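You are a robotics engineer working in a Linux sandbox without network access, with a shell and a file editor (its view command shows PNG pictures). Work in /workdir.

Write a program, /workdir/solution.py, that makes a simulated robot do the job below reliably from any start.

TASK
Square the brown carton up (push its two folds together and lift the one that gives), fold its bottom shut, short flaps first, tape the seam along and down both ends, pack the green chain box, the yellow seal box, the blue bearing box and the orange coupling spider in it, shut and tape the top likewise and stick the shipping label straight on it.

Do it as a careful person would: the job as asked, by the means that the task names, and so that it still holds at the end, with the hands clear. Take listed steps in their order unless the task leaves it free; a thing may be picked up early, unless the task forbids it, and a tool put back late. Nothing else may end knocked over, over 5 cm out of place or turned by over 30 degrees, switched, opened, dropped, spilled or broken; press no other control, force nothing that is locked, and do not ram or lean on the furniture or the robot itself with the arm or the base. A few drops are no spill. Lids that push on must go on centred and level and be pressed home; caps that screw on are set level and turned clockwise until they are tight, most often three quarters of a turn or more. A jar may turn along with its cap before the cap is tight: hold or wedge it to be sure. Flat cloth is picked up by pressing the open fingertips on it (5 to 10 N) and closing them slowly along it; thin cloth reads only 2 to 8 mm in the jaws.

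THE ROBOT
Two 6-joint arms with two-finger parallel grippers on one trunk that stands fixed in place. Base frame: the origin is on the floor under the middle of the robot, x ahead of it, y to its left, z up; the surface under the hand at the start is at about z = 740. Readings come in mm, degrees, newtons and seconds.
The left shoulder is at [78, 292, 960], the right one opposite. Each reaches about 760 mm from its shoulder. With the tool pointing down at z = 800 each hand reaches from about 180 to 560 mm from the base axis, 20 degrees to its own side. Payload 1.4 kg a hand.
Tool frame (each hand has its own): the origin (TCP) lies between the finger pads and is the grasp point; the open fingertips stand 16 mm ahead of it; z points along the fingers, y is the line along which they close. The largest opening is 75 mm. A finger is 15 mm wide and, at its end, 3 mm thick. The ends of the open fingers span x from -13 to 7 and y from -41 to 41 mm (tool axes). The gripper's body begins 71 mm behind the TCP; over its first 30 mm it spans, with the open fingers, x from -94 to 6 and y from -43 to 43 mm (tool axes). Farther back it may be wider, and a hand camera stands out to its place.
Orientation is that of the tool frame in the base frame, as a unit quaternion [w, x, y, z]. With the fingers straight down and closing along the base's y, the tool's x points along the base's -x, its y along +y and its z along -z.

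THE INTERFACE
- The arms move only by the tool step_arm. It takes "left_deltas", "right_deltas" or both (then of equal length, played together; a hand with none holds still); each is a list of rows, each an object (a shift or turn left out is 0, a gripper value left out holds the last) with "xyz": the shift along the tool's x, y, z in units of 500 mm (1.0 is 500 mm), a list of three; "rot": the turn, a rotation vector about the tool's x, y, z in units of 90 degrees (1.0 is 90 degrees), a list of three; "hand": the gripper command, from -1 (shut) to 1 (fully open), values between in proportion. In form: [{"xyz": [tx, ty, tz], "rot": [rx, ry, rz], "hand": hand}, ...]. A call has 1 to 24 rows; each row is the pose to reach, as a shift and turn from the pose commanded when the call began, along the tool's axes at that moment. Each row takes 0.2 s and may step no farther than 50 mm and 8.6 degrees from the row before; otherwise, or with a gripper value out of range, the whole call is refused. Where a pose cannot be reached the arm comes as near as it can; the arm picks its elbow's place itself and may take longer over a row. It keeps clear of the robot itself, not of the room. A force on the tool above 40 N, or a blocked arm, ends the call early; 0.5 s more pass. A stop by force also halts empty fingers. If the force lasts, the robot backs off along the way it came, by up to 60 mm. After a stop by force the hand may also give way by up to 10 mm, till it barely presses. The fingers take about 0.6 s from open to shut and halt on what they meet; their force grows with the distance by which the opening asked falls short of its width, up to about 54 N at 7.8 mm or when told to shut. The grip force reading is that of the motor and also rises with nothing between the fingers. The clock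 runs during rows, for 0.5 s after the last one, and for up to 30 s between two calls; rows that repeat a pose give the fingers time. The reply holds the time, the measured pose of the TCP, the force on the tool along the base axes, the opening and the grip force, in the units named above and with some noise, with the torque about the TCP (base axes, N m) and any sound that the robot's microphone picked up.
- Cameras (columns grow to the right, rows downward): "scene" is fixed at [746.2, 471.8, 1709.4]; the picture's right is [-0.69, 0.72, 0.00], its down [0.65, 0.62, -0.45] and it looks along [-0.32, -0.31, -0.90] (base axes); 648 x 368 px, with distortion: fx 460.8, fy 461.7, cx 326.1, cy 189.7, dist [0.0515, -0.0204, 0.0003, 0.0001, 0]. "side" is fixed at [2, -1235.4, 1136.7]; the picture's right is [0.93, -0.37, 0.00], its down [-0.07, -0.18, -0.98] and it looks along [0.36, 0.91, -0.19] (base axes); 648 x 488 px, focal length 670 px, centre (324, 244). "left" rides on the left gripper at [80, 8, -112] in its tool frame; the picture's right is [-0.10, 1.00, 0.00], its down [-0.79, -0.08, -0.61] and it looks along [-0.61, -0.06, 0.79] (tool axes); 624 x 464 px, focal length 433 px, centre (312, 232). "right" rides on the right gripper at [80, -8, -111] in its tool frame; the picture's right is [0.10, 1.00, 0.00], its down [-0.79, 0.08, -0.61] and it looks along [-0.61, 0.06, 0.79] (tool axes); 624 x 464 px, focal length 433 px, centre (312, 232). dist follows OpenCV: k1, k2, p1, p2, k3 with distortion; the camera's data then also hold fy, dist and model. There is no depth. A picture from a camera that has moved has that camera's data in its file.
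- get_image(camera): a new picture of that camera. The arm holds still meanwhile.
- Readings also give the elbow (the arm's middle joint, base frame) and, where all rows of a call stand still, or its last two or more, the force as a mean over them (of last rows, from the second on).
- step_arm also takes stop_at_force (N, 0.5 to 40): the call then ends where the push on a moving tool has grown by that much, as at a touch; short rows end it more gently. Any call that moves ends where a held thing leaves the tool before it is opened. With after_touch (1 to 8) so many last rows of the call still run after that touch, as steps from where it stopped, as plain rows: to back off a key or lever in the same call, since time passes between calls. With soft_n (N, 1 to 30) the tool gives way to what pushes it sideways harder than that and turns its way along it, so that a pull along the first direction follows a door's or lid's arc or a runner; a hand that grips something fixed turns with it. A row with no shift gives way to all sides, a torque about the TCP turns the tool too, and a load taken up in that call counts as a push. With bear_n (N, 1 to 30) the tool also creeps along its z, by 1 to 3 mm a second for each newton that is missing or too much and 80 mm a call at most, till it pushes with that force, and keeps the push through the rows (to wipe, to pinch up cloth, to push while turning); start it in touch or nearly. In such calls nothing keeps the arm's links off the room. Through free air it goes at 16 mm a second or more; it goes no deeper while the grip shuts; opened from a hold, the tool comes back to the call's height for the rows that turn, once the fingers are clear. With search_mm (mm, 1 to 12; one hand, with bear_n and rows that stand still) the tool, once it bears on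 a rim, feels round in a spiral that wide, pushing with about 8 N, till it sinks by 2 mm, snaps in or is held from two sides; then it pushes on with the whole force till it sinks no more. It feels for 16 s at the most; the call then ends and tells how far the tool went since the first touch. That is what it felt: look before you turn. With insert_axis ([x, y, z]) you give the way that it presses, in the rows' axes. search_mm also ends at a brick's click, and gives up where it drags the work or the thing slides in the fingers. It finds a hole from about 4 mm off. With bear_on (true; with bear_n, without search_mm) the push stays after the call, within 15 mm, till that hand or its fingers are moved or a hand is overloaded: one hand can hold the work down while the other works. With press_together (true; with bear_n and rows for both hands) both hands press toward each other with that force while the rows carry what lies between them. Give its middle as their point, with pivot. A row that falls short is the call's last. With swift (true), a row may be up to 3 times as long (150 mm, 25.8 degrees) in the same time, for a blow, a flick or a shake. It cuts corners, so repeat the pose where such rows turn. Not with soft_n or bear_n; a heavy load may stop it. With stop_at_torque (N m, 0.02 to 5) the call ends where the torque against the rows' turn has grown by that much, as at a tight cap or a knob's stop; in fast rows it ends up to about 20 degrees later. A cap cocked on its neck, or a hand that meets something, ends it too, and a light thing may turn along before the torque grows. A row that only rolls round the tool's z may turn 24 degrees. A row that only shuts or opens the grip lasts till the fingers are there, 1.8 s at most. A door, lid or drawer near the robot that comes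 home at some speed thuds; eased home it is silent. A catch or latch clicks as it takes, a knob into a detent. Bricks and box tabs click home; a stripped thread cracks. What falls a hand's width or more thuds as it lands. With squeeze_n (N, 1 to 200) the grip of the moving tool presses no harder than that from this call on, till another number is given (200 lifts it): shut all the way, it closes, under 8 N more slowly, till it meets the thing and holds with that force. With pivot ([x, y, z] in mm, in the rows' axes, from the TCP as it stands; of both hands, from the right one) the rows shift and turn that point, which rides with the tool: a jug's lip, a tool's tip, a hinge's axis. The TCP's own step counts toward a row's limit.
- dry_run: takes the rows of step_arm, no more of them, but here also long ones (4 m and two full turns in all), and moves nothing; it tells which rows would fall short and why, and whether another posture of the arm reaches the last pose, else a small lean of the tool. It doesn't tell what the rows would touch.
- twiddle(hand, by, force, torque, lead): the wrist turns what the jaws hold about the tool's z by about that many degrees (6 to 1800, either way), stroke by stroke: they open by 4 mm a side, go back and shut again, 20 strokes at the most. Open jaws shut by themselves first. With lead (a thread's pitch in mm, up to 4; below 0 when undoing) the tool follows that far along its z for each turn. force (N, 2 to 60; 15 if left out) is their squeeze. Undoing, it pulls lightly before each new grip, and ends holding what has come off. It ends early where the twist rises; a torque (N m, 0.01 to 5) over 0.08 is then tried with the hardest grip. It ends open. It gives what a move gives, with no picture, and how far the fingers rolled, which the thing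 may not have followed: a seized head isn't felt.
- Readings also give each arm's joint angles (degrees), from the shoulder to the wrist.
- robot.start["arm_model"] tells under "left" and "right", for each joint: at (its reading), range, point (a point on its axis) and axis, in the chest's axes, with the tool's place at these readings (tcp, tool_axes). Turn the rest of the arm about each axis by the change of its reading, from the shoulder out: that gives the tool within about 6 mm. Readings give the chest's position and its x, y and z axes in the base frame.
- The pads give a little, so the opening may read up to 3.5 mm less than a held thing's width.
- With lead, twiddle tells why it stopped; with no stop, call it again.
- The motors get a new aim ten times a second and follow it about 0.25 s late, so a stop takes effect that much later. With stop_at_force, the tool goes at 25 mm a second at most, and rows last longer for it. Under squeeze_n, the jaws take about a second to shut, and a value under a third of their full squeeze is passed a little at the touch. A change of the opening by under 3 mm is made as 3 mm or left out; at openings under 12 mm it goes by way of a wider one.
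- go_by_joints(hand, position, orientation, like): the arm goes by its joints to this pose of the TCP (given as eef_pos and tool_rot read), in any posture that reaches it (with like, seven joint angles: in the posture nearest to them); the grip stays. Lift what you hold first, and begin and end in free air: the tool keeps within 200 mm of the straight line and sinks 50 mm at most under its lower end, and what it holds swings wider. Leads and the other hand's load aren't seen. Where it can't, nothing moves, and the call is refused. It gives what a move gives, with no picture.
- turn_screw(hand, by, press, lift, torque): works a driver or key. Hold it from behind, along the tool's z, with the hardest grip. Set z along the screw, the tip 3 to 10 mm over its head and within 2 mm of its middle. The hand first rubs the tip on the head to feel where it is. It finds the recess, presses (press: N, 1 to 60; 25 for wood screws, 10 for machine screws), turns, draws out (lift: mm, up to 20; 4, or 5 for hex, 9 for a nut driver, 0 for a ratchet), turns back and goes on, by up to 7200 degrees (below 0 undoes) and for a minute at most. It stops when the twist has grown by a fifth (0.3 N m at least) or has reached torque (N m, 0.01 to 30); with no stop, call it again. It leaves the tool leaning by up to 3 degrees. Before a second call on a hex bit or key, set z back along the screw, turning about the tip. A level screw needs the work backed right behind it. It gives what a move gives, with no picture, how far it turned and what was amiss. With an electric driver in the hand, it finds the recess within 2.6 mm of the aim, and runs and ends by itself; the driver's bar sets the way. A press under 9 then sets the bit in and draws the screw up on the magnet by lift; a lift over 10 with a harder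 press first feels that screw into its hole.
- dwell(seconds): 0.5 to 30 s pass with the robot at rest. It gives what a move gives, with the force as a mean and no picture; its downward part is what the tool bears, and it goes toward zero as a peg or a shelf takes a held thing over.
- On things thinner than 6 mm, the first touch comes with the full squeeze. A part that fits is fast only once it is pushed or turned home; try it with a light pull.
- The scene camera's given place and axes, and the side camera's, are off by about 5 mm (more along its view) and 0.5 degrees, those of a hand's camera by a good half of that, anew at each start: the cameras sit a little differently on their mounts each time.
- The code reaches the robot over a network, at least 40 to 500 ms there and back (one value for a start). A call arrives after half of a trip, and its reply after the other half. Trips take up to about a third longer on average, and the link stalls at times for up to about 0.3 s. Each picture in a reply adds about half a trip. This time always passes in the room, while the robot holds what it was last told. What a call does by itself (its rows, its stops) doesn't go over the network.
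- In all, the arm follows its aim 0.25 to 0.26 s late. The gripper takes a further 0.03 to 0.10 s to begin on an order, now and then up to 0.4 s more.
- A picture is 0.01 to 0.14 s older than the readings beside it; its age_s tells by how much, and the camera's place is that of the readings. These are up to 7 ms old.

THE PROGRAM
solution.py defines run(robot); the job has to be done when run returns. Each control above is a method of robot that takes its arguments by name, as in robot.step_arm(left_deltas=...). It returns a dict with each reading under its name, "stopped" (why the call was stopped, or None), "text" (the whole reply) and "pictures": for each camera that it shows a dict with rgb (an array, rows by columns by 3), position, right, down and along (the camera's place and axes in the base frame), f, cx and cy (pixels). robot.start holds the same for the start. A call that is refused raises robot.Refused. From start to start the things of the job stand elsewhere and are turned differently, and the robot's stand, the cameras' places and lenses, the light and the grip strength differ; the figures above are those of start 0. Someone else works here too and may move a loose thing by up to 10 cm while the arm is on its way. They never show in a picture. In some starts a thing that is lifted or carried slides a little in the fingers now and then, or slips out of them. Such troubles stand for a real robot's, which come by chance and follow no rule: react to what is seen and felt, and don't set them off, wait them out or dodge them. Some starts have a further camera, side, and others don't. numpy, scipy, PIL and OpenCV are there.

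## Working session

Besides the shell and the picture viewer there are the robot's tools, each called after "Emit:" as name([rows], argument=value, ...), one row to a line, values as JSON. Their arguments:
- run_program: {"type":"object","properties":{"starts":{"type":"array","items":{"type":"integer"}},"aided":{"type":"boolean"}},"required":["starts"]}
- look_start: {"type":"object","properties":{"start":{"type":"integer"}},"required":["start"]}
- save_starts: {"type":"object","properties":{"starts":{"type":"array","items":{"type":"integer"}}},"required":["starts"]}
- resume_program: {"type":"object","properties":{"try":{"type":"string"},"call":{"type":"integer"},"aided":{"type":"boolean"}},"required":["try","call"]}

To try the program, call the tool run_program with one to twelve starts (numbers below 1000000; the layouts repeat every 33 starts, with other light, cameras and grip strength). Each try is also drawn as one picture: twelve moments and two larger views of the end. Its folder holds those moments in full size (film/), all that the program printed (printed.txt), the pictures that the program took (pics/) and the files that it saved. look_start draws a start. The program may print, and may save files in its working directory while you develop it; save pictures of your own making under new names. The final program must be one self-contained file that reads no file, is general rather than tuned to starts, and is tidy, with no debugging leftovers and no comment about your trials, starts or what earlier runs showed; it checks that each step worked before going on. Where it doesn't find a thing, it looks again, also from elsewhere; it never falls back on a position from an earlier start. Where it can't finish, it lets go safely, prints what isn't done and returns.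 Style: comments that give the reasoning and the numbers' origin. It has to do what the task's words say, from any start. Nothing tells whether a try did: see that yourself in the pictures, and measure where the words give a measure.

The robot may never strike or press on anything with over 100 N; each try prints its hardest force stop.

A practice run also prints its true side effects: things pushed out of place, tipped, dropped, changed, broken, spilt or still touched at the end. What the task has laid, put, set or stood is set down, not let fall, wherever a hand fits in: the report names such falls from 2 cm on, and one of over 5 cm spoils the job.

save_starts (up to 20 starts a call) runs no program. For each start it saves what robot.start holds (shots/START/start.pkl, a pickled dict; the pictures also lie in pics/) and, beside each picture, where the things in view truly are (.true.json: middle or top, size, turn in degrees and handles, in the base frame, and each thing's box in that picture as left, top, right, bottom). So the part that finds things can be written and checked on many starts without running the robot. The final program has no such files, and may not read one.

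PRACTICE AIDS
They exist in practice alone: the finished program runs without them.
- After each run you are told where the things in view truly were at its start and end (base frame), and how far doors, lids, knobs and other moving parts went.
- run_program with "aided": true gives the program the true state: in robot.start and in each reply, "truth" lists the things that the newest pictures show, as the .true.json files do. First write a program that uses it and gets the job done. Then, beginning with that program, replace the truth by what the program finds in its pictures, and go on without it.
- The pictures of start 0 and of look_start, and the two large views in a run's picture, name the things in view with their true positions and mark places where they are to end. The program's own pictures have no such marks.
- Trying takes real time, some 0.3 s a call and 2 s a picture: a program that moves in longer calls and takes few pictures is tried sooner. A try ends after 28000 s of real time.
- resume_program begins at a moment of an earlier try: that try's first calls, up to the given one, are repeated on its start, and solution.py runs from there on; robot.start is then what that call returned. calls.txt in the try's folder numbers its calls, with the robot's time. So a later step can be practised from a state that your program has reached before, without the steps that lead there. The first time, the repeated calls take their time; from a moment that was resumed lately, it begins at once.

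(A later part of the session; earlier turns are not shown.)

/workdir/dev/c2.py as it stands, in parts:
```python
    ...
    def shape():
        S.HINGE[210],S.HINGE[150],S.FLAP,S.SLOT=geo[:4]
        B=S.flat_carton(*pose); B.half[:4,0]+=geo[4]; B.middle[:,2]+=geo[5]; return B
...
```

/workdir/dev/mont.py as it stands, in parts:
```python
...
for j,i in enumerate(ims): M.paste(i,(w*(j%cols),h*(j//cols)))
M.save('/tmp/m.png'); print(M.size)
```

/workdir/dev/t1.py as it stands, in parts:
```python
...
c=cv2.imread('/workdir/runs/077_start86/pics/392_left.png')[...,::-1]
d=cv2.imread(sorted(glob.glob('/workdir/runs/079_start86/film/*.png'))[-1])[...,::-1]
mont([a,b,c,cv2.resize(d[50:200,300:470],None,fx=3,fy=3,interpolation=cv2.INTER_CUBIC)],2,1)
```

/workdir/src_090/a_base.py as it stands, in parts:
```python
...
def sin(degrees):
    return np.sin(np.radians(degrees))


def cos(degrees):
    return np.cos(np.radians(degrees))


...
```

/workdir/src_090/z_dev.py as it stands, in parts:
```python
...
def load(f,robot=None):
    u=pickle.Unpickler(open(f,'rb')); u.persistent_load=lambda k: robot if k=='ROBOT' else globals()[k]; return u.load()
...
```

Emit:
run_program(starts=[100,101,102,103,104,105,106,107,108,109,110,111])

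```text
start 100: the program ran to its end; ended at 1834 s after 746 calls; force stops 0; side effects: none; picture: runs/090_start100/film.png
truly, at the start (base frame, mm): brown carton middle [352.0, 144.0, 742.0], turned -84.0 degrees; green chain box middle [525.0, 297.0, 752.0], turned -163.0 degrees; brown carton inside top [307.0, 140.0, 818.0], turned -84.0 degrees; yellow seal box middle [315.0, 507.0, 755.0], turned 119.0 degrees; blue bearing box middle [373.0, 340.0, 750.0], turned 1.0 degrees; orange coupling spider middle [498.0, 421.0, 749.0], turned 128.0 degrees; shipping label middle [388.0, -412.0, 815.0], turned -95.0 degrees; brown carton back bottom flap middle [278.0, -14.0, 751.0], turned to 0.0 degrees (shut 90.0, open 0.0); brown carton right bottom flap middle [285.0, -43.0, 744.0], turned to -0.0 degrees (shut 90.0, open 0.0); brown carton back wall middle [366.0, -5.0, 751.0], turned to 178.0 degrees (shut 90.0, open 0.0); brown carton right wall middle [369.0, -35.0, 744.0], turned to 2.0 degrees (shut 90.0, open 0.0); brown carton front bottom flap middle [263.0, 136.0, 742.0], turned to 0.0 degrees (shut 90.0, open 0.0); brown carton left bottom flap middle [264.0, 166.0, 748.0], turned to 0.0 degrees (shut 90.0, open 0.0); brown carton left wall middle [349.0, 174.0, 748.0], turned to 2.0 degrees (shut 90.0, open 0.0); brown carton back top flap middle [455.0, 4.0, 751.0], turned to 0.0 degrees (shut 90.0, open 0.0); brown carton right top flap middle [454.0, -27.0, 744.0], turned to -0.0 degrees (shut 90.0, open 0.0)
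truly, at the end (base frame, mm): brown carton middle [379.0, 77.0, 792.0], turned 38.0 degrees; green chain box middle [442.0, -30.0, 758.0], turned 36.0 degrees; brown carton inside top [426.0, 17.0, 748.0], turned 38.0 degrees; yellow seal box middle [415.0, 29.0, 762.0], turned 36.0 degrees; blue bearing box middle [416.0, 31.0, 787.0], turned -144.0 degrees; orange coupling spider middle [417.0, 29.0, 806.0], turned 38.0 degrees; shipping label middle [454.0, -1.0, 845.0], turned -53.0 degrees
truly, parts that move: brown carton back bottom flap turns from 90 (shut) to 0 (open) degrees: 0 at the start, -1.5 to 90.3 on the way, 90 at the end; brown carton right bottom flap turns from 90 (shut) to 0 (open) degrees: -0 at the start, -0 to 158.2 on the way, 89.7 at the end; brown carton back wall turns from 90 (shut) to 0 (open) degrees: 178 at the start, 45 to 178 on the way, 92.2 at the end; brown carton right wall turns from 90 (shut) to 0 (open) degrees: 2 at the start, 2 to 135 on the way, 87.8 at the end; brown carton front bottom flap turns from 90 (shut) to 0 (open) degrees: 0 at the start, -1.5 to 90.3 on the way, 90 at the end; brown carton left bottom flap turns from 90 (shut) to 0 (open) degrees: 0 at the start, 0 to 157.1 on the way, 89.7 at the end; brown carton left wall turns from 90 (shut) to 0 (open) degrees: 2 at the start, 2 to 135 on the way, 87.8 at the end; brown carton back top flap turns from 90 (shut) to 0 (open) degrees: 0 at the start, -1.2 to 90.4 on the way, 90.3 at the end

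start 101: the program ran to its end; ended at 1849 s after 837 calls; force stops 0; side effects: none; picture: runs/090_start101/film.png
truly, at the start (base frame, mm): brown carton middle [423.0, 76.0, 742.0], turned -88.0 degrees; green chain box middle [562.0, 421.0, 752.0], turned 30.0 degrees; brown carton inside top [379.0, 75.0, 818.0], turned -88.0 degrees; yellow seal box middle [439.0, 475.0, 755.0], turned 116.0 degrees; blue bearing box middle [494.0, 257.0, 750.0], turned -48.0 degrees; orange coupling spider middle [629.0, 299.0, 749.0], turned 4.0 degrees; shipping label middle [681.0, -441.0, 815.0], turned -84.0 degrees; brown carton back bottom flap middle [339.0, -76.0, 751.0], turned to 0.0 degrees (shut 90.0, open 0.0); brown carton right bottom flap middle [344.0, -106.0, 744.0], turned to -0.0 degrees (shut 90.0, open 0.0); brown carton back wall middle [428.0, -73.0, 751.0], turned to 178.0 degrees (shut 90.0, open 0.0); brown carton front bottom flap middle [335.0, 73.0, 742.0], turned to 0.0 degrees (shut 90.0, open 0.0); brown carton right wall middle [429.0, -104.0, 744.0], turned to 2.0 degrees (shut 90.0, open 0.0); brown carton left bottom flap middle [338.0, 104.0, 748.0], turned to 0.0 degrees (shut 90.0, open 0.0); brown carton left wall middle [422.0, 106.0, 748.0], turned to 2.0 degrees (shut 90.0, open 0.0); brown carton back top flap middle [517.0, -71.0, 751.0], turned to 0.0 degrees (shut 90.0, open 0.0); brown carton right top flap middle [514.0, -101.0, 744.0], turned to -0.0 degrees (shut 90.0, open 0.0)
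truly, at the end (base frame, mm): brown carton middle [376.0, 80.0, 792.0], turned 38.0 degrees; green chain box middle [431.0, -24.0, 759.0], turned -145.0 degrees; brown carton inside top [423.0, 20.0, 748.0], turned 38.0 degrees; yellow seal box middle [405.0, 34.0, 762.0], turned 36.0 degrees; blue bearing box middle [407.0, 35.0, 787.0], turned -142.0 degrees; orange coupling spider middle [414.0, 35.0, 806.0], turned -141.0 degrees; shipping label middle [449.0, -5.0, 845.0], turned -53.0 degrees
truly, parts that move: brown carton back bottom flap turns from 90 (shut) to 0 (open) degrees: 0 at the start, 0 to 90.3 on the way, 90 at the end; brown carton right bottom flap turns from 90 (shut) to 0 (open) degrees: -0 at the start, -0 to 159.8 on the way, 89.7 at the end; brown carton back wall turns from 90 (shut) to 0 (open) degrees: 178 at the start, 45 to 178 on the way, 91 at the end; brown carton front bottom flap turns from 90 (shut) to 0 (open) degrees: 0 at the start, -0.3 to 90.3 on the way, 90 at the end; brown carton right wall turns from 90 (shut) to 0 (open) degrees: 2 at the start, 2 to 135 on the way, 89 at the end; brown carton left bottom flap turns from 90 (shut) to 0 (open) degrees: 0 at the start, 0 to 155.4 on the way, 89.7 at the end; brown carton left wall turns from 90 (shut) to 0 (open) degrees: 2 at the start, 2 to 135 on the way, 89 at the end; brown carton back top flap turns from 90 (shut) to 0 (open) degrees: 0 at the start, -1.2 to 90.3 on the way, 90.3 at the end
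Trying again: the orange coupling spider slipped out of the fingers.

start 102: the program ran to its end; ended at 1611 s after 755 calls; force stops 0; side effects: none; picture: runs/090_start102/film.png
truly, at the start (base frame, mm): brown carton middle [457.0, 19.0, 742.0], turned -71.0 degrees; green chain box middle [473.0, 446.0, 752.0], turned 123.0 degrees; brown carton inside top [415.0, 4.0, 818.0], turned -71.0 degrees; yellow seal box middle [362.0, 375.0, 755.0], turned 10.0 degrees; blue bearing box middle [379.0, 277.0, 750.0], turned 69.0 degrees; orange coupling spider middle [596.0, 256.0, 749.0], turned 86.0 degrees; shipping label middle [503.0, -493.0, 815.0], turned -78.0 degrees; brown carton left bottom flap middle [367.0, 20.0, 748.0], turned to 0.0 degrees (shut 90.0, open 0.0); brown carton front bottom flap middle [373.0, -10.0, 742.0], turned to 0.0 degrees (shut 90.0, open 0.0); brown carton back bottom flap middle [421.0, -152.0, 751.0], turned to 0.0 degrees (shut 90.0, open 0.0); brown carton left wall middle [447.0, 47.0, 748.0], turned to 2.0 degrees (shut 90.0, open 0.0); brown carton right bottom flap middle [434.0, -179.0, 744.0], turned to -0.0 degrees (shut 90.0, open 0.0); brown carton left top flap middle [528.0, 74.0, 748.0], turned to 0.0 degrees (shut 90.0, open 0.0); brown carton back wall middle [505.0, -124.0, 751.0], turned to 178.0 degrees (shut 90.0, open 0.0); brown carton front top flap middle [541.0, 47.0, 742.0], turned to 0.0 degrees (shut 90.0, open 0.0); red tape gun middle [463.0, -303.0, 769.0], turned -3.0 degrees
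truly, at the end (base frame, mm): brown carton middle [382.0, 79.0, 792.0], turned 37.0 degrees; green chain box middle [442.0, -26.0, 758.0], turned 36.0 degrees; brown carton inside top [428.0, 18.0, 748.0], turned 37.0 degrees; yellow seal box middle [415.0, 32.0, 762.0], turned 33.0 degrees; blue bearing box middle [420.0, 35.0, 787.0], turned -55.0 degrees; orange coupling spider middle [419.0, 34.0, 806.0], turned -24.0 degrees; shipping label middle [450.0, 0.0, 845.0], turned -52.0 degrees
truly, parts that move: brown carton left bottom flap turns from 90 (shut) to 0 (open) degrees: 0 at the start, 0 to 165.4 on the way, 89.7 at the end; brown carton front bottom flap turns from 90 (shut) to 0 (open) degrees: 0 at the start, -0.3 to 90.4 on the way, 90 at the end; brown carton back bottom flap turns from 90 (shut) to 0 (open) degrees: 0 at the start, 0 to 90.4 on the way, 90 at the end; brown carton left wall turns from 90 (shut) to 0 (open) degrees: 2 at the start, 2 to 135 on the way, 87.4 at the end; brown carton right bottom flap turns from 90 (shut) to 0 (open) degrees: -0 at the start, -0 to 167.2 on the way, 89.7 at the end; brown carton left top flap turns from 90 (shut) to 0 (open) degrees: 0 at the start, 0 to 152.8 on the way, 90 at the end; brown carton back wall turns from 90 (shut) to 0 (open) degrees: 178 at the start, 45 to 178 on the way, 92.6 at the end; brown carton front top flap turns from 90 (shut) to 0 (open) degrees: 0 at the start, -0.1 to 90.3 on the way, 90.1 at the end

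start 103: the program ran to its end; ended at 1651 s after 685 calls; force stops 0; side effects: none; picture: runs/090_start103/film.png
truly, at the start (base frame, mm): brown carton middle [515.0, 165.0, 742.0], turned -78.0 degrees; green chain box middle [401.0, 597.0, 752.0], turned 5.0 degrees; brown carton inside top [471.0, 155.0, 819.0], turned -78.0 degrees; yellow seal box middle [431.0, 436.0, 755.0], turned -77.0 degrees; blue bearing box middle [577.0, 428.0, 750.0], turned 53.0 degrees; orange coupling spider middle [348.0, 313.0, 749.0], turned 66.0 degrees; shipping label middle [489.0, -338.0, 815.0], turned -101.0 degrees; brown carton back bottom flap middle [459.0, 0.0, 751.0], turned to 0.0 degrees (shut 90.0, open 0.0); brown carton right bottom flap middle [470.0, -29.0, 744.0], turned to -0.0 degrees (shut 90.0, open 0.0); brown carton left bottom flap middle [426.0, 176.0, 748.0], turned to 0.0 degrees (shut 90.0, open 0.0); brown carton front bottom flap middle [428.0, 146.0, 742.0], turned to 0.0 degrees (shut 90.0, open 0.0); brown carton back wall middle [546.0, 18.0, 751.0], turned to 178.0 degrees (shut 90.0, open 0.0); brown carton right wall middle [553.0, -12.0, 744.0], turned to 2.0 degrees (shut 90.0, open 0.0); brown carton left wall middle [509.0, 194.0, 748.0], turned to 2.0 degrees (shut 90.0, open 0.0); red tape gun middle [548.0, -151.0, 769.0], turned 9.0 degrees; brown carton back top flap middle [633.0, 37.0, 751.0], turned to 0.0 degrees (shut 90.0, open 0.0)
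truly, at the end (base frame, mm): brown carton middle [378.0, 81.0, 792.0], turned 38.0 degrees; green chain box middle [437.0, -23.0, 758.0], turned 35.0 degrees; brown carton inside top [425.0, 21.0, 748.0], turned 38.0 degrees; yellow seal box middle [411.0, 36.0, 762.0], turned -144.0 degrees; blue bearing box middle [413.0, 36.0, 787.0], turned 127.0 degrees; orange coupling spider middle [415.0, 36.0, 806.0], turned -142.0 degrees; shipping label middle [453.0, 1.0, 845.0], turned -52.0 degrees
truly, parts that move: brown carton back bottom flap turns from 90 (shut) to 0 (open) degrees: 0 at the start, 0 to 90.3 on the way, 90 at the end; brown carton right bottom flap turns from 90 (shut) to 0 (open) degrees: -0 at the start, -0 to 156 on the way, 89.7 at the end; brown carton left bottom flap turns from 90 (shut) to 0 (open) degrees: 0 at the start, 0 to 159.1 on the way, 89.7 at the end; brown carton front bottom flap turns from 90 (shut) to 0 (open) degrees: 0 at the start, -0.5 to 90.3 on the way, 90 at the end; brown carton back wall turns from 90 (shut) to 0 (open) degrees: 178 at the start, 45 to 178 on the way, 92.3 at the end; brown carton right wall turns from 90 (shut) to 0 (open) degrees: 2 at the start, 2 to 135 on the way, 87.7 at the end; brown carton left wall turns from 90 (shut) to 0 (open) degrees: 2 at the start, 2 to 135 on the way, 87.7 at the end; brown carton back top flap turns from 90 (shut) to 0 (open) degrees: 0 at the start, -2.6 to 90.4 on the way, 90.3 at the end

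start 104: the program ran to its end; ended at 1585 s after 713 calls; force stops 0; side effects: none; picture: runs/090_start104/film.png
truly, at the start (base frame, mm): brown carton middle [366.0, 53.0, 742.0], turned -81.0 degrees; green chain box middle [564.0, 264.0, 752.0], turned 78.0 degrees; brown carton inside top [322.0, 46.0, 818.0], turned -81.0 degrees; yellow seal box middle [352.0, 355.0, 755.0], turned 30.0 degrees; blue bearing box middle [327.0, 487.0, 750.0], turned 4.0 degrees; orange coupling spider middle [526.0, 443.0, 749.0], turned 136.0 degrees; shipping label middle [469.0, -428.0, 815.0], turned -123.0 degrees; brown carton back bottom flap middle [301.0, -108.0, 751.0], turned to 0.0 degrees (shut 90.0, open 0.0); brown carton front bottom flap middle [279.0, 40.0, 742.0], turned to 0.0 degrees (shut 90.0, open 0.0); brown carton left bottom flap middle [278.0, 70.0, 748.0], turned to 0.0 degrees (shut 90.0, open 0.0); brown carton right bottom flap middle [309.0, -138.0, 744.0], turned to -0.0 degrees (shut 90.0, open 0.0); brown carton back wall middle [389.0, -95.0, 751.0], turned to 178.0 degrees (shut 90.0, open 0.0); brown carton left wall middle [362.0, 83.0, 748.0], turned to 2.0 degrees (shut 90.0, open 0.0); brown carton right wall middle [393.0, -125.0, 744.0], turned to 2.0 degrees (shut 90.0, open 0.0); brown carton back top flap middle [477.0, -82.0, 751.0], turned to 0.0 degrees (shut 90.0, open 0.0); brown carton front top flap middle [454.0, 66.0, 742.0], turned to 0.0 degrees (shut 90.0, open 0.0)
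truly, at the end (base frame, mm): brown carton middle [379.0, 73.0, 792.0], turned 36.0 degrees; green chain box middle [435.0, -29.0, 759.0], turned 32.0 degrees; brown carton inside top [425.0, 11.0, 748.0], turned 36.0 degrees; yellow seal box middle [412.0, 27.0, 762.0], turned 32.0 degrees; orange coupling spider middle [414.0, 27.0, 806.0], turned -145.0 degrees; shipping label middle [447.0, -8.0, 845.0], turned -53.0 degrees
truly, parts that move: brown carton back bottom flap turns from 90 (shut) to 0 (open) degrees: 0 at the start, 0 to 90.3 on the way, 90 at the end; brown carton front bottom flap turns from 90 (shut) to 0 (open) degrees: 0 at the start, -0.2 to 90.3 on the way, 90 at the end; brown carton left bottom flap turns from 90 (shut) to 0 (open) degrees: 0 at the start, 0 to 158.9 on the way, 89.7 at the end; brown carton right bottom flap turns from 90 (shut) to 0 (open) degrees: -0 at the start, -0 to 159.2 on the way, 89.7 at the end; brown carton back wall turns from 90 (shut) to 0 (open) degrees: 178 at the start, 45 to 178 on the way, 91.3 at the end; brown carton left wall turns from 90 (shut) to 0 (open) degrees: 2 at the start, 2 to 135 on the way, 88.7 at the end; brown carton right wall turns from 90 (shut) to 0 (open) degrees: 2 at the start, 2 to 135 on the way, 88.7 at the end; brown carton back top flap turns from 90 (shut) to 0 (open) degrees: 0 at the start, -4.1 to 90.3 on the way, 90.3 at the end

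start 105: the program ran to its end; ended at 1609 s after 789 calls; force stops 0; side effects: none; picture: runs/090_start105/film.png
truly, at the start (base frame, mm): brown carton middle [449.0, 0.0, 742.0], turned -79.0 degrees; green chain box middle [682.0, 382.0, 752.0], turned 78.0 degrees; brown carton inside top [405.0, -8.0, 818.0], turned -79.0 degrees; yellow seal box middle [485.0, 348.0, 755.0], turned 56.0 degrees; blue bearing box middle [550.0, 192.0, 750.0], turned 45.0 degrees; orange coupling spider middle [705.0, 32.0, 749.0], turned -58.0 degrees; shipping label middle [562.0, -485.0, 815.0], turned -84.0 degrees; brown carton back bottom flap middle [390.0, -164.0, 751.0], turned to 0.0 degrees (shut 90.0, open 0.0); brown carton right bottom flap middle [400.0, -193.0, 744.0], turned to -0.0 degrees (shut 90.0, open 0.0); brown carton front bottom flap middle [362.0, -17.0, 742.0], turned to 0.0 degrees (shut 90.0, open 0.0); brown carton left bottom flap middle [360.0, 14.0, 748.0], turned to 0.0 degrees (shut 90.0, open 0.0); brown carton back wall middle [477.0, -147.0, 751.0], turned to 178.0 degrees (shut 90.0, open 0.0); brown carton right wall middle [483.0, -177.0, 744.0], turned to 2.0 degrees (shut 90.0, open 0.0); brown carton left wall middle [443.0, 29.0, 748.0], turned to 2.0 degrees (shut 90.0, open 0.0); brown carton back top flap middle [565.0, -131.0, 751.0], turned to 0.0 degrees (shut 90.0, open 0.0); brown carton front top flap middle [536.0, 17.0, 742.0], turned to 0.0 degrees (shut 90.0, open 0.0)
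truly, at the end (base frame, mm): brown carton middle [396.0, 80.0, 792.0], turned 38.0 degrees; green chain box middle [460.0, -19.0, 759.0], turned -145.0 degrees; brown carton inside top [443.0, 20.0, 748.0], turned 38.0 degrees; yellow seal box middle [427.0, 31.0, 762.0], turned -146.0 degrees; blue bearing box middle [431.0, 34.0, 787.0], turned -54.0 degrees; orange coupling spider middle [436.0, 33.0, 806.0], turned 155.0 degrees; shipping label middle [465.0, -1.0, 845.0], turned -52.0 degrees
truly, parts that move: brown carton back bottom flap turns from 90 (shut) to 0 (open) degrees: 0 at the start, 0 to 90.3 on the way, 90 at the end; brown carton right bottom flap turns from 90 (shut) to 0 (open) degrees: -0 at the start, -0 to 157.5 on the way, 89.7 at the end; brown carton front bottom flap turns from 90 (shut) to 0 (open) degrees: 0 at the start, -0.3 to 90.3 on the way, 90 at the end; brown carton left bottom flap turns from 90 (shut) to 0 (open) degrees: 0 at the start, 0 to 155.7 on the way, 89.7 at the end; brown carton back wall turns from 90 (shut) to 0 (open) degrees: 178 at the start, 45 to 178 on the way, 92.6 at the end; brown carton right wall turns from 90 (shut) to 0 (open) degrees: 2 at the start, 2 to 135 on the way, 87.4 at the end; brown carton left wall turns from 90 (shut) to 0 (open) degrees: 2 at the start, 2 to 135 on the way, 87.4 at the end; brown carton back top flap turns from 90 (shut) to 0 (open) degrees: 0 at the start, -0.8 to 90.3 on the way, 90.3 at the end

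start 106: the program ran to its end; ended at 1921 s after 829 calls; force stops 0; side effects: none; picture: runs/090_start106/film.png
truly, at the start (base frame, mm): brown carton middle [504.0, 16.0, 742.0], turned -96.0 degrees; green chain box middle [588.0, 213.0, 752.0], turned 15.0 degrees; brown carton inside top [460.0, 21.0, 818.0], turned -96.0 degrees; yellow seal box middle [363.0, 392.0, 755.0], turned -20.0 degrees; blue bearing box middle [327.0, 248.0, 750.0], turned 87.0 degrees; orange coupling spider middle [448.0, 205.0, 749.0], turned 79.0 degrees; shipping label middle [489.0, -503.0, 815.0], turned -66.0 degrees; brown carton left bottom flap middle [423.0, 55.0, 748.0], turned to 0.0 degrees (shut 90.0, open 0.0); brown carton back bottom flap middle [399.0, -123.0, 751.0], turned to 0.0 degrees (shut 90.0, open 0.0); brown carton front bottom flap middle [416.0, 26.0, 742.0], turned to 0.0 degrees (shut 90.0, open 0.0); brown carton right bottom flap middle [400.0, -154.0, 744.0], turned to -0.0 degrees (shut 90.0, open 0.0); brown carton left wall middle [508.0, 46.0, 748.0], turned to 2.0 degrees (shut 90.0, open 0.0); brown carton back wall middle [488.0, -133.0, 751.0], turned to 178.0 degrees (shut 90.0, open 0.0); brown carton right wall middle [484.0, -163.0, 744.0], turned to 2.0 degrees (shut 90.0, open 0.0); brown carton left top flap middle [592.0, 36.0, 748.0], turned to 0.0 degrees (shut 90.0, open 0.0); red tape gun middle [451.0, -306.0, 769.0], turned -2.0 degrees
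truly, at the end (base frame, mm): brown carton middle [379.0, 72.0, 792.0], turned 37.0 degrees; green chain box middle [435.0, -30.0, 759.0], turned 37.0 degrees; brown carton inside top [424.0, 10.0, 748.0], turned 37.0 degrees; yellow seal box middle [410.0, 26.0, 762.0], turned 32.0 degrees; blue bearing box middle [413.0, 27.0, 787.0], turned 35.0 degrees; orange coupling spider middle [414.0, 25.0, 806.0], turned 93.0 degrees; shipping label middle [453.0, -9.0, 845.0], turned -55.0 degrees
truly, parts that move: brown carton left bottom flap turns from 90 (shut) to 0 (open) degrees: 0 at the start, 0 to 165.4 on the way, 89.7 at the end; brown carton back bottom flap turns from 90 (shut) to 0 (open) degrees: 0 at the start, 0 to 90.4 on the way, 90 at the end; brown carton front bottom flap turns from 90 (shut) to 0 (open) degrees: 0 at the start, 0 to 90.4 on the way, 90 at the end; brown carton right bottom flap turns from 90 (shut) to 0 (open) degrees: -0 at the start, -0 to 163.7 on the way, 89.7 at the end; brown carton left wall turns from 90 (shut) to 0 (open) degrees: 2 at the start, 2 to 135 on the way, 87.4 at the end; brown carton back wall turns from 90 (shut) to 0 (open) degrees: 178 at the start, 45 to 178 on the way, 92.6 at the end; brown carton right wall turns from 90 (shut) to 0 (open) degrees: 2 at the start, 2 to 135 on the way, 87.4 at the end; brown carton left top flap turns from 90 (shut) to 0 (open) degrees: 0 at the start, 0 to 164.9 on the way, 91.9 at the end
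Trying again: the blue bearing box slipped out of the fingers.
Trying again: the blue bearing box slipped out of the fingers.

start 107: the program ran to its end; ended at 1604 s after 764 calls; force stops 0; side effects: none; picture: runs/090_start107/film.png
truly, at the start (base frame, mm): brown carton middle [297.0, -32.0, 742.0], turned -95.0 degrees; green chain box middle [547.0, 116.0, 752.0], turned -2.0 degrees; brown carton inside top [252.0, -28.0, 818.0], turned -95.0 degrees; yellow seal box middle [370.0, 307.0, 755.0], turned 163.0 degrees; blue bearing box middle [234.0, 352.0, 750.0], turned 132.0 degrees; orange coupling spider middle [307.0, 136.0, 749.0], turned -46.0 degrees; shipping label middle [408.0, -554.0, 815.0], turned -56.0 degrees; brown carton back wall middle [284.0, -181.0, 751.0], turned to 178.0 degrees (shut 90.0, open 0.0); brown carton back top flap middle [372.0, -189.0, 751.0], turned to 0.0 degrees (shut 90.0, open 0.0); brown carton front top flap middle [385.0, -40.0, 742.0], turned to 0.0 degrees (shut 90.0, open 0.0); brown carton left wall middle [299.0, -2.0, 748.0], turned to 2.0 degrees (shut 90.0, open 0.0); brown carton left top flap middle [384.0, -9.0, 748.0], turned to 0.0 degrees (shut 90.0, open 0.0); brown carton right wall middle [281.0, -212.0, 744.0], turned to 2.0 degrees (shut 90.0, open 0.0); brown carton right top flap middle [366.0, -219.0, 744.0], turned to -0.0 degrees (shut 90.0, open 0.0); brown carton back bottom flap middle [195.0, -174.0, 751.0], turned to 0.0 degrees (shut 90.0, open 0.0); brown carton left bottom flap middle [215.0, 5.0, 748.0], turned to 0.0 degrees (shut 90.0, open 0.0)
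truly, at the end (base frame, mm): brown carton middle [385.0, 78.0, 792.0], turned 37.0 degrees; green chain box middle [443.0, -26.0, 758.0], turned -142.0 degrees; brown carton inside top [431.0, 17.0, 748.0], turned 37.0 degrees; yellow seal box middle [417.0, 30.0, 762.0], turned 34.0 degrees; blue bearing box middle [419.0, 30.0, 787.0], turned -145.0 degrees; orange coupling spider middle [420.0, 31.0, 806.0], turned -144.0 degrees; shipping label middle [457.0, -4.0, 845.0], turned -53.0 degrees
truly, parts that move: brown carton back wall turns from 90 (shut) to 0 (open) degrees: 178 at the start, 45 to 178 on the way, 91.2 at the end; brown carton back top flap turns from 90 (shut) to 0 (open) degrees: 0 at the start, -1.8 to 90.4 on the way, 90.3 at the end; brown carton front top flap turns from 90 (shut) to 0 (open) degrees: 0 at the start, -1 to 90.3 on the way, 90.1 at the end; brown carton left wall turns from 90 (shut) to 0 (open) degrees: 2 at the start, 2 to 135 on the way, 88.8 at the end; brown carton left top flap turns from 90 (shut) to 0 (open) degrees: 0 at the start, 0 to 156.9 on the way, 90 at the end; brown carton right wall turns from 90 (shut) to 0 (open) degrees: 2 at the start, 2 to 135 on the way, 88.8 at the end; brown carton right top flap turns from 90 (shut) to 0 (open) degrees: -0 at the start, -0.5 to 158.1 on the way, 90 at the end; brown carton back bottom flap turns from 90 (shut) to 0 (open) degrees: 0 at the start, 0 to 90.3 on the way, 90 at the end

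start 108: the program ran to its end; ended at 1583 s after 745 calls; force stops 0; side effects: none; picture: runs/090_start108/film.png
truly, at the start (base frame, mm): brown carton middle [520.0, 144.0, 742.0], turned -89.0 degrees; green chain box middle [570.0, 413.0, 752.0], turned 125.0 degrees; brown carton inside top [476.0, 144.0, 818.0], turned -89.0 degrees; yellow seal box middle [364.0, 466.0, 755.0], turned 41.0 degrees; blue bearing box middle [452.0, 335.0, 750.0], turned -14.0 degrees; orange coupling spider middle [568.0, 303.0, 749.0], turned -120.0 degrees; shipping label middle [521.0, -403.0, 815.0], turned -128.0 degrees; brown carton back bottom flap middle [433.0, -6.0, 751.0], turned to 0.0 degrees (shut 90.0, open 0.0); brown carton right bottom flap middle [437.0, -37.0, 744.0], turned to -0.0 degrees (shut 90.0, open 0.0); brown carton left bottom flap middle [435.0, 174.0, 748.0], turned to 0.0 degrees (shut 90.0, open 0.0); brown carton front bottom flap middle [432.0, 143.0, 742.0], turned to 0.0 degrees (shut 90.0, open 0.0); brown carton back wall middle [522.0, -6.0, 751.0], turned to 178.0 degrees (shut 90.0, open 0.0); brown carton right wall middle [522.0, -36.0, 744.0], turned to 2.0 degrees (shut 90.0, open 0.0); brown carton left wall middle [520.0, 174.0, 748.0], turned to 2.0 degrees (shut 90.0, open 0.0); brown carton right top flap middle [607.0, -35.0, 744.0], turned to -0.0 degrees (shut 90.0, open 0.0); brown carton back top flap middle [611.0, -5.0, 751.0], turned to 0.0 degrees (shut 90.0, open 0.0)
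truly, at the end (base frame, mm): brown carton middle [389.0, 76.0, 792.0], turned 37.0 degrees; green chain box middle [448.0, -28.0, 759.0], turned 33.0 degrees; brown carton inside top [435.0, 14.0, 748.0], turned 37.0 degrees; yellow seal box middle [422.0, 29.0, 762.0], turned 32.0 degrees; blue bearing box middle [426.0, 32.0, 787.0], turned 125.0 degrees; orange coupling spider middle [426.0, 29.0, 806.0], turned 93.0 degrees; shipping label middle [462.0, -4.0, 845.0], turned -53.0 degrees
truly, parts that move: brown carton back bottom flap turns from 90 (shut) to 0 (open) degrees: 0 at the start, 0 to 90.3 on the way, 90 at the end; brown carton right bottom flap turns from 90 (shut) to 0 (open) degrees: -0 at the start, -0 to 164.8 on the way, 89.7 at the end; brown carton left bottom flap turns from 90 (shut) to 0 (open) degrees: 0 at the start, 0 to 166.7 on the way, 89.7 at the end; brown carton front bottom flap turns from 90 (shut) to 0 (open) degrees: 0 at the start, -0.4 to 90.4 on the way, 90 at the end; brown carton back wall turns from 90 (shut) to 0 (open) degrees: 178 at the start, 45 to 178 on the way, 92.6 at the end; brown carton right wall turns from 90 (shut) to 0 (open) degrees: 2 at the start, 2 to 135 on the way, 87.4 at the end; brown carton left wall turns from 90 (shut) to 0 (open) degrees: 2 at the start, 2 to 135 on the way, 87.4 at the end; brown carton right top flap turns from 90 (shut) to 0 (open) degrees: -0 at the start, -0.4 to 163.6 on the way, 93.6 at the end

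start 109: the program ran to its end; ended at 1501 s after 728 calls; force stops 0; side effects: none; picture: runs/090_start109/film.png
truly, at the start (base frame, mm): brown carton middle [354.0, 89.0, 742.0], turned -84.0 degrees; green chain box middle [411.0, 485.0, 752.0], turned 141.0 degrees; brown carton inside top [310.0, 84.0, 818.0], turned -84.0 degrees; yellow seal box middle [477.0, 352.0, 755.0], turned -15.0 degrees; blue bearing box middle [323.0, 281.0, 750.0], turned -126.0 degrees; orange coupling spider middle [506.0, 262.0, 749.0], turned 92.0 degrees; shipping label middle [453.0, -448.0, 815.0], turned -109.0 degrees; brown carton back bottom flap middle [280.0, -69.0, 751.0], turned to 0.0 degrees (shut 90.0, open 0.0); brown carton front bottom flap middle [266.0, 80.0, 742.0], turned to 0.0 degrees (shut 90.0, open 0.0); brown carton right bottom flap middle [287.0, -99.0, 744.0], turned to -0.0 degrees (shut 90.0, open 0.0); brown carton back wall middle [369.0, -61.0, 751.0], turned to 178.0 degrees (shut 90.0, open 0.0); brown carton left bottom flap middle [267.0, 110.0, 748.0], turned to 0.0 degrees (shut 90.0, open 0.0); brown carton right wall middle [372.0, -91.0, 744.0], turned to 2.0 degrees (shut 90.0, open 0.0); brown carton left wall middle [351.0, 119.0, 748.0], turned to 2.0 degrees (shut 90.0, open 0.0); brown carton back top flap middle [457.0, -52.0, 751.0], turned to 0.0 degrees (shut 90.0, open 0.0); brown carton front top flap middle [443.0, 97.0, 742.0], turned to 0.0 degrees (shut 90.0, open 0.0)
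truly, at the end (base frame, mm): brown carton middle [381.0, 75.0, 792.0], turned 39.0 degrees; green chain box middle [443.0, -27.0, 758.0], turned 37.0 degrees; brown carton inside top [430.0, 15.0, 748.0], turned 39.0 degrees; yellow seal box middle [414.0, 29.0, 762.0], turned -145.0 degrees; blue bearing box middle [420.0, 32.0, 787.0], turned 127.0 degrees; orange coupling spider middle [421.0, 30.0, 806.0], turned -81.0 degrees; shipping label middle [456.0, -1.0, 845.0], turned -52.0 degrees
truly, parts that move: brown carton back bottom flap turns from 90 (shut) to 0 (open) degrees: 0 at the start, 0 to 90.4 on the way, 90 at the end; brown carton front bottom flap turns from 90 (shut) to 0 (open) degrees: 0 at the start, -0.5 to 90.4 on the way, 90 at the end; brown carton right bottom flap turns from 90 (shut) to 0 (open) degrees: -0 at the start, -0 to 163.6 on the way, 89.7 at the end; brown carton back wall turns from 90 (shut) to 0 (open) degrees: 178 at the start, 45 to 178 on the way, 92.1 at the end; brown carton left bottom flap turns from 90 (shut) to 0 (open) degrees: 0 at the start, 0 to 163.3 on the way, 89.7 at the end; brown carton right wall turns from 90 (shut) to 0 (open) degrees: 2 at the start, 2 to 135 on the way, 87.9 at the end; brown carton left wall turns from 90 (shut) to 0 (open) degrees: 2 at the start, 2 to 135 on the way, 87.9 at the end; brown carton back top flap turns from 90 (shut) to 0 (open) degrees: 0 at the start, -1 to 90.3 on the way, 90.3 at the end

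start 110: the program ran to its end; ended at 1549 s after 742 calls; force stops 0; side effects: none; picture: runs/090_start110/film.png
truly, at the start (base frame, mm): brown carton middle [515.0, 70.0, 742.0], turned -90.0 degrees; green chain box middle [595.0, 366.0, 752.0], turned 170.0 degrees; brown carton inside top [470.0, 70.0, 818.0], turned -90.0 degrees; yellow seal box middle [476.0, 414.0, 755.0], turned 142.0 degrees; blue bearing box middle [394.0, 282.0, 750.0], turned -149.0 degrees; orange coupling spider middle [506.0, 245.0, 749.0], turned -13.0 degrees; shipping label middle [595.0, -420.0, 815.0], turned -90.0 degrees; brown carton back bottom flap middle [426.0, -80.0, 751.0], turned to 0.0 degrees (shut 90.0, open 0.0); brown carton right bottom flap middle [430.0, -110.0, 744.0], turned to -0.0 degrees (shut 90.0, open 0.0); brown carton front bottom flap middle [426.0, 70.0, 742.0], turned to 0.0 degrees (shut 90.0, open 0.0); brown carton left bottom flap middle [430.0, 100.0, 748.0], turned to 0.0 degrees (shut 90.0, open 0.0); brown carton back wall middle [515.0, -80.0, 751.0], turned to 178.0 degrees (shut 90.0, open 0.0); brown carton right wall middle [515.0, -110.0, 744.0], turned to 2.0 degrees (shut 90.0, open 0.0); brown carton left wall middle [515.0, 100.0, 748.0], turned to 2.0 degrees (shut 90.0, open 0.0); brown carton back top flap middle [604.0, -80.0, 751.0], turned to 0.0 degrees (shut 90.0, open 0.0); red tape gun middle [534.0, -271.0, 769.0], turned 2.0 degrees
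truly, at the end (base frame, mm): brown carton middle [399.0, 75.0, 792.0], turned 38.0 degrees; green chain box middle [459.0, -28.0, 759.0], turned 34.0 degrees; brown carton inside top [446.0, 14.0, 748.0], turned 38.0 degrees; yellow seal box middle [431.0, 25.0, 762.0], turned -147.0 degrees; blue bearing box middle [437.0, 27.0, 787.0], turned -144.0 degrees; orange coupling spider middle [440.0, 29.0, 806.0], turned 97.0 degrees; shipping label middle [470.0, -6.0, 845.0], turned -52.0 degrees
truly, parts that move: brown carton back bottom flap turns from 90 (shut) to 0 (open) degrees: 0 at the start, 0 to 90.3 on the way, 90 at the end; brown carton right bottom flap turns from 90 (shut) to 0 (open) degrees: -0 at the start, -0 to 157 on the way, 89.7 at the end; brown carton front bottom flap turns from 90 (shut) to 0 (open) degrees: 0 at the start, -0.2 to 90.3 on the way, 90 at the end; brown carton left bottom flap turns from 90 (shut) to 0 (open) degrees: 0 at the start, 0 to 157.2 on the way, 89.7 at the end; brown carton back wall turns from 90 (shut) to 0 (open) degrees: 178 at the start, 45 to 178 on the way, 92.6 at the end; brown carton right wall turns from 90 (shut) to 0 (open) degrees: 2 at the start, 2 to 135 on the way, 87.4 at the end; brown carton left wall turns from 90 (shut) to 0 (open) degrees: 2 at the start, 2 to 135 on the way, 87.4 at the end; brown carton back top flap turns from 90 (shut) to 0 (open) degrees: 0 at the start, -1.7 to 90.3 on the way, 90.3 at the end

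start 111: the program ran to its end; ended at 1831 s after 831 calls; force stops 0; side effects: none; picture: runs/090_start111/film.png
truly, at the start (base frame, mm): brown carton middle [397.0, 25.0, 742.0], turned -1.0 degrees; green chain box middle [412.0, 318.0, 752.0], turned -85.0 degrees; brown carton inside top [397.0, -20.0, 818.0], turned -1.0 degrees; yellow seal box middle [317.0, 370.0, 755.0], turned -60.0 degrees; blue bearing box middle [313.0, 257.0, 750.0], turned 128.0 degrees; orange coupling spider middle [266.0, 160.0, 749.0], turned 76.0 degrees; shipping label middle [420.0, -396.0, 815.0], turned -97.0 degrees; brown carton left bottom flap middle [366.0, -60.0, 748.0], turned to 0.0 degrees (shut 90.0, open 0.0); brown carton front bottom flap middle [396.0, -64.0, 742.0], turned to 0.0 degrees (shut 90.0, open 0.0); brown carton left wall middle [367.0, 25.0, 748.0], turned to 2.0 degrees (shut 90.0, open 0.0); brown carton left top flap middle [368.0, 110.0, 748.0], turned to 0.0 degrees (shut 90.0, open 0.0); brown carton front top flap middle [398.0, 113.0, 742.0], turned to 0.0 degrees (shut 90.0, open 0.0); red tape gun middle [491.0, -180.0, 769.0], turned 0.0 degrees; brown carton back top flap middle [548.0, 112.0, 751.0], turned to 0.0 degrees (shut 90.0, open 0.0); brown carton back bottom flap middle [546.0, -66.0, 751.0], turned to 0.0 degrees (shut 90.0, open 0.0); brown carton back wall middle [547.0, 23.0, 751.0], turned to 178.0 degrees (shut 90.0, open 0.0)
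truly, at the end (base frame, mm): brown carton middle [380.0, 76.0, 792.0], turned 36.0 degrees; green chain box middle [438.0, -26.0, 759.0], turned -143.0 degrees; brown carton inside top [425.0, 14.0, 748.0], turned 36.0 degrees; yellow seal box middle [411.0, 29.0, 762.0], turned -149.0 degrees; blue bearing box middle [414.0, 30.0, 787.0], turned -55.0 degrees; orange coupling spider middle [414.0, 30.0, 806.0], turned -84.0 degrees; shipping label middle [452.0, -2.0, 845.0], turned -55.0 degrees
truly, parts that move: brown carton left bottom flap turns from 90 (shut) to 0 (open) degrees: 0 at the start, 0 to 158.3 on the way, 89.7 at the end; brown carton front bottom flap turns from 90 (shut) to 0 (open) degrees: 0 at the start, 0 to 90.3 on the way, 90 at the end; brown carton left wall turns from 90 (shut) to 0 (open) degrees: 2 at the start, 2 to 135 on the way, 88.1 at the end; brown carton left top flap turns from 90 (shut) to 0 (open) degrees: 0 at the start, 0 to 153.9 on the way, 90 at the end; brown carton front top flap turns from 90 (shut) to 0 (open) degrees: 0 at the start, -0.2 to 90.3 on the way, 90 at the end; brown carton back top flap turns from 90 (shut) to 0 (open) degrees: 0 at the start, -1.4 to 90.3 on the way, 90.3 at the end; brown carton back bottom flap turns from 90 (shut) to 0 (open) degrees: 0 at the start, -0.1 to 90.3 on the way, 90 at the end; brown carton back wall turns from 90 (shut) to 0 (open) degrees: 178 at the start, 45 to 178 on the way, 91.9 at the end
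```

```bash
cd /workdir; ls runs/090_start100 runs/090_start100/film; ls runs/090_start100/pics | wc -l; cat runs/090_start*/printed.txt; cat dev/ends.py; cat dev/pm.py
```

```text
runs/090_start100:
calls.txt
film
film.png
pics
printed.txt
solution.py

runs/090_start100/film:
00_0s.png
01_62s.png
02_102s.png
03_187s.png
04_296s.png
05_413s.png
06_638s.png
07_840s.png
08_1047s.png
09_1293s.png
10_1515s.png
11_1834s.png
232
Trying again: the orange coupling spider slipped out of the fingers.
Trying again: the blue bearing box slipped out of the fingers.
Trying again: the blue bearing box slipped out of the fingers.
# montage per try: the pictures of the tape checks (bottom, top) and of the label, cropped to the carton
import sys; sys.path.insert(0,'dev')
from v import *
import re
ims=[]
for d in sys.argv[1:]:
    log=open(f'runs/{d}/log.txt').read(); rig=load(d+'/k9'); sh=shots(d,rig); ns=sorted(sh); row=[]
    bs=[int(x) for x in re.findall(r'bare_stretches (\d+)',log)]; k9=int(re.search(r'MARK k9 (\d+)',log)[1])
    for n,k,cnt in((max(b for b in bs if b<=k9),'k9',3),(bs[-1],'k16',3),(int(re.findall(r'stuck_label (\d+)',log)[-1]),'k17',1)):
        c=load(d+'/'+k).carton
        for m in [m for m in ns if m<=n][-cnt:]:
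            px=S.project(sh[m].camera,c.corners())[0]; lo=np.clip(px.min(0)-8,0,None).astype(int); hi=(px.max(0)+8).astype(int)
            im=sh[m].rgb[lo[1]:hi[1],lo[0]:hi[0]]; f=min(200/im.shape[1],170/im.shape[0]); row.append(cv2.resize(im,None,fx=f,fy=f,interpolation=cv2.INTER_AREA))
    ims+=row
mont(ims,7)
# montage of a try's pictures by number: pm.py run scale cols n n n
from v import *
d,sc,cols,*ns=sys.argv[1:]; ims=[]
for n in ns:
    im=np.ascontiguousarray(cv2.imread(glob.glob(f'/workdir/runs/{d}/pics/{int(n):03d}_*.png')[0])[...,::-1]); cv2.putText(im,n,(5,30),0,1,(0,255,255),2); ims.append(im)
mont(ims,int(cols),float(sc))
```

```bash
cd /workdir; cat > dev/fin.py <<'E'
# fin.py 090 : the end views of a batch, enlarged round the carton
import sys,glob,cv2,numpy as np
ims=[]
for d in sorted(glob.glob(f'/workdir/runs/{sys.argv[1]}_*')):
    im=cv2.imread(sorted(glob.glob(d+'/film/*.png'))[-1]); im=cv2.resize(im,(480,im.shape[0]*480//im.shape[1]),interpolation=cv2.INTER_AREA)
    cv2.putText(im,d[-3:],(5,25),0,.8,(0,255,255),2); ims.append(im)
while len(ims)%3: ims.append(0*ims[0])
cv2.imwrite('/tmp/m.png',np.vstack([np.hstack(ims[i:i+3]) for i in range(0,len(ims),3)]))
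E
python3 dev/fin.py 090; ls runs/090_start100/pics | grep png | tr '\n' ' '; head -c 600 runs/090_start100/pics/100*.json; grep -c . runs/090_start100/calls.txt; python3 -c "
import cv2;print(cv2.imread('/workdir/runs/090_start100/film/11_1834s.png').shape)"
```

```text
000_left.png 000_right.png 000_scene.png 000_side.png 004_left.png 006_left.png 009_left.png 011_left.png 016_right.png 019_right.png 021_right.png 024_right.png 031_right.png 033_right.png 036_right.png 039_right.png 041_right.png 044_right.png 047_right.png 049_right.png 054_left.png 057_left.png 059_left.png 062_left.png 064_left.png 067_left.png 069_left.png 072_left.png 076_right.png 079_right.png 098_left.png 100_left.png 116_left.png 118_left.png 134_left.png 137_right.png 160_left.png 162_right.png 195_left.png 197_right.png 207_left.png 209_right.png 219_left.png 223_right.png 233_left.png 235_right.png 282_left.png 284_right.png 288_right.png 290_right.png 298_right.png 303_left.png 305_left.png 355_left.png 357_right.png 359_left.png 361_left.png 363_left.png 367_right.png 376_left.png 378_right.png 388_left.png 390_right.png 400_left.png 402_right.png 405_left.png 407_left.png 409_left.png 429_left.png 436_left.png 444_left.png 447_left.png 449_left.png 466_left.png 469_left.png 471_left.png 491_left.png 494_left.png 496_left.png 513_left.png 522_left.png 524_right.png 534_left.png 537_right.png 547_left.png 550_right.png 560_left.png 562_right.png 606_left.png 608_right.png 611_right.png 613_right.png 623_right.png 627_left.png 629_left.png 631_left.png 633_left.png 684_left.png 686_right.png 688_left.png 690_left.png 692_right.png 702_left.png 704_right.png 716_left.png 718_right.png 728_left.png 730_right.png 733_right.png 735_right.png 749_left.png 771_left.png 785_right.png 787_right.png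 789_right.png 804_right.png {"position": [288.6, 342.9, 950.7], "right": [0.0327, 0.9995, -0.0096], "down": [0.7865, -0.0199, 0.6172], "along": [0.6167, -0.0277, -0.7867], "f": 432.8, "cx": 312.0, "cy": 232.0, "age_s": 0.051}746
(400, 640, 3)
```

View /tmp/m.png

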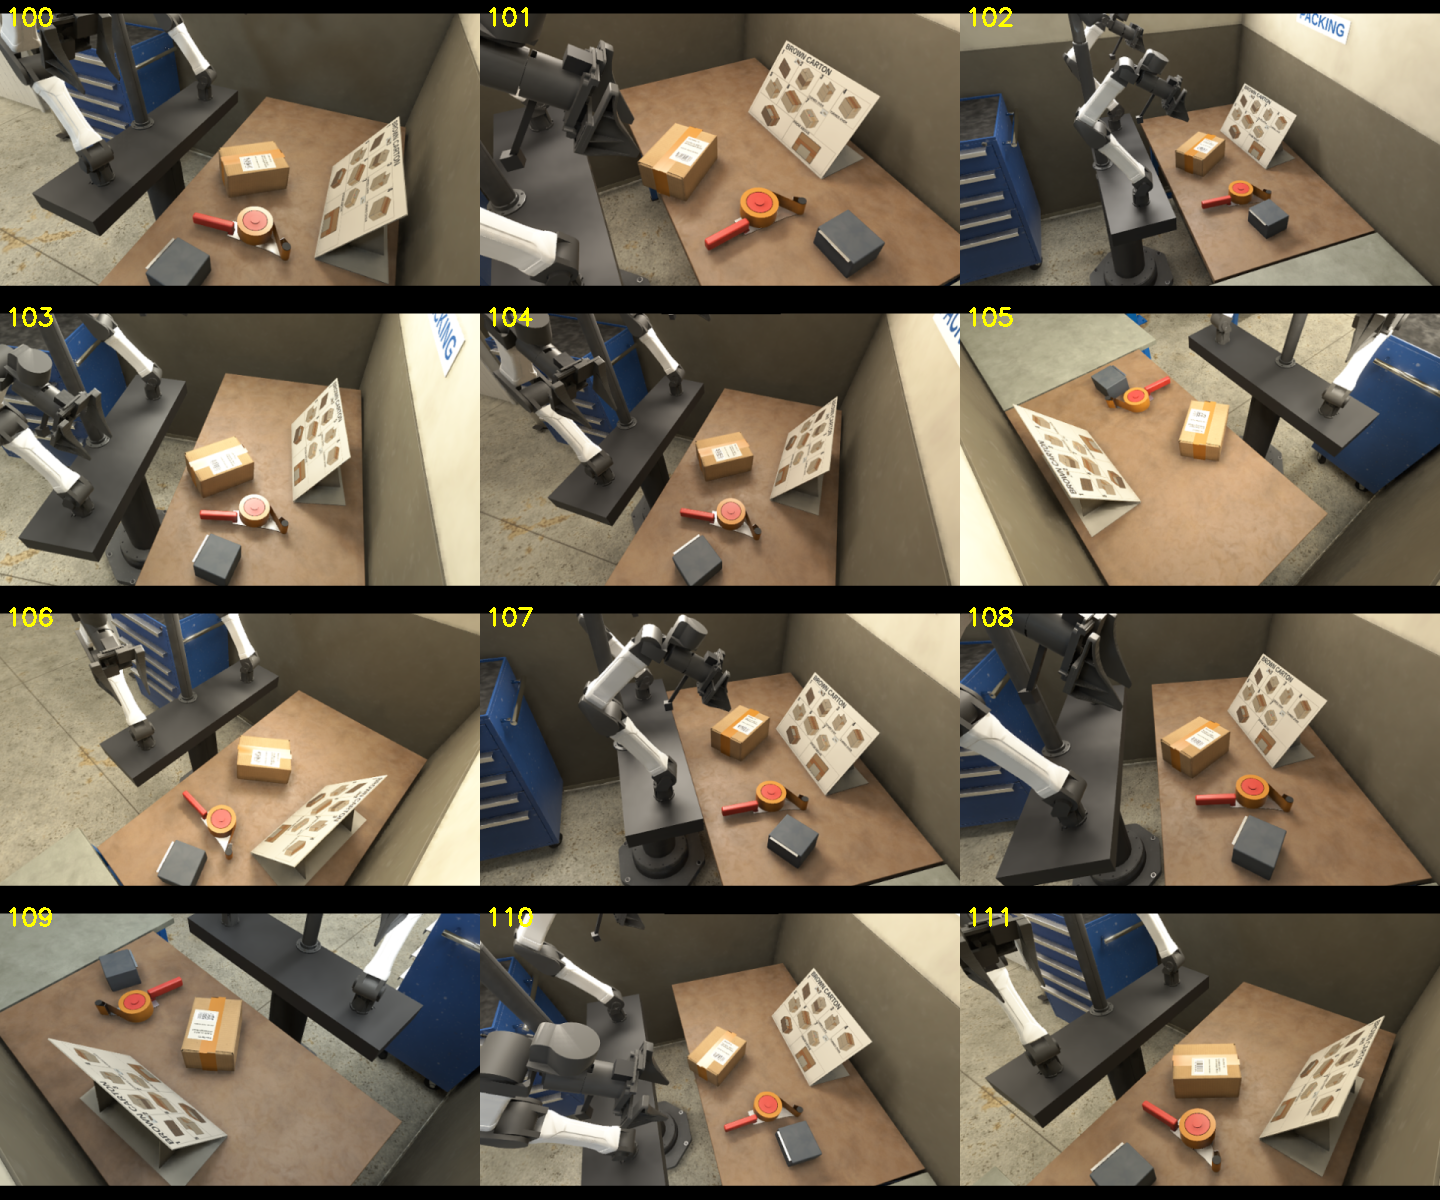

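```bash
cd /workdir; cat > dev/fin2.py <<'E'
# fin2.py dirs... : final-build tries; the tape checks (bottom, top) and the label, cropped to the carton
import sys,glob,cv2,json,numpy as np,os
rows=[]
for d in sys.argv[1:]:
    F=[f for f in sorted(glob.glob(f'{d}/pics/*.png'),key=lambda f:int(os.path.basename(f).split('_')[0])) if not os.path.basename(f).startswith('000')]
    N=[int(os.path.basename(f).split('_')[0]) for f in F]; H=[f.split('_')[-1][0] for f in F]
    G=[i for i in range(3,len(F)-4) if N[i]-N[i-1]>=33 and H[i-2:i+2]==list('lllr') and H[i+2]=='l' and N[i+2]-N[i+1]<6 and N[i-1]-N[i-2]<5]
    ends=[]
    for g in G:
        j=g+2
        while not(H[j]=='r' and (H[j+1]=='l' or N[j+1]-N[j]>4)): j+=1
        ends.append(j)
    print(d,[N[j] for j in ends])
    mid=(N[ends[0]]+N[ends[-1]])/2
    use=[(max(j for j in ends if N[j]<mid),165),(ends[-1],105)]
    L=[]
    for j,h in use:
        k=j
        while H[k]=='r': k-=1
        L+=[(k-1,h),(k,h),(j,h)]
    L.append((max(i for i in range(len(F)) if H[i]=='l'),105)); row=[]
    for i,h in L:
        c=json.load(open(F[i][:-4]+'.json')); im=cv2.imread(F[i])
        P=np.array([[430+118*np.cos(a),18+100*np.sin(a),740+z] for a in np.arange(12)*np.pi/6 for z in(h-80,h)])-c['position']
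        px=np.c_[P@c['right'],P@c['down']]/(P@c['along'])[:,None]*c['f']+[c['cx'],c['cy']]
        lo=np.clip(px.min(0)-25,0,400).astype(int); hi=(px.max(0)+25).astype(int); im=im[lo[1]:hi[1],lo[0]:hi[0]]
        f=min(210/im.shape[1],180/im.shape[0]); im=cv2.resize(im,None,fx=f,fy=f,interpolation=cv2.INTER_AREA)
        t=np.zeros((182,212,3),np.uint8); t[:im.shape[0],:im.shape[1]]=im; row.append(t)
    cv2.putText(row[0],d[-3:],(3,18),0,.6,(255,0,0),2); rows.append(np.hstack(row))
for k in range(0,len(rows),6): cv2.imwrite(f'/tmp/m{k//6}.png',np.vstack(rows[k:k+6]))
E
python3 dev/fin2.py runs/090_*
```

```text
runs/090_start100 [367, 692]
runs/090_start101 [348, 705, 785]
runs/090_start102 [386, 706]
runs/090_start103 [339, 631]
runs/090_start104 [358, 655]
runs/090_start105 [397, 732]
runs/090_start106 [427, 780]
runs/090_start107 [417, 706]
runs/090_start108 [398, 692]
runs/090_start109 [381, 674]
runs/090_start110 [375, 682]
runs/090_start111 [490, 779]
```

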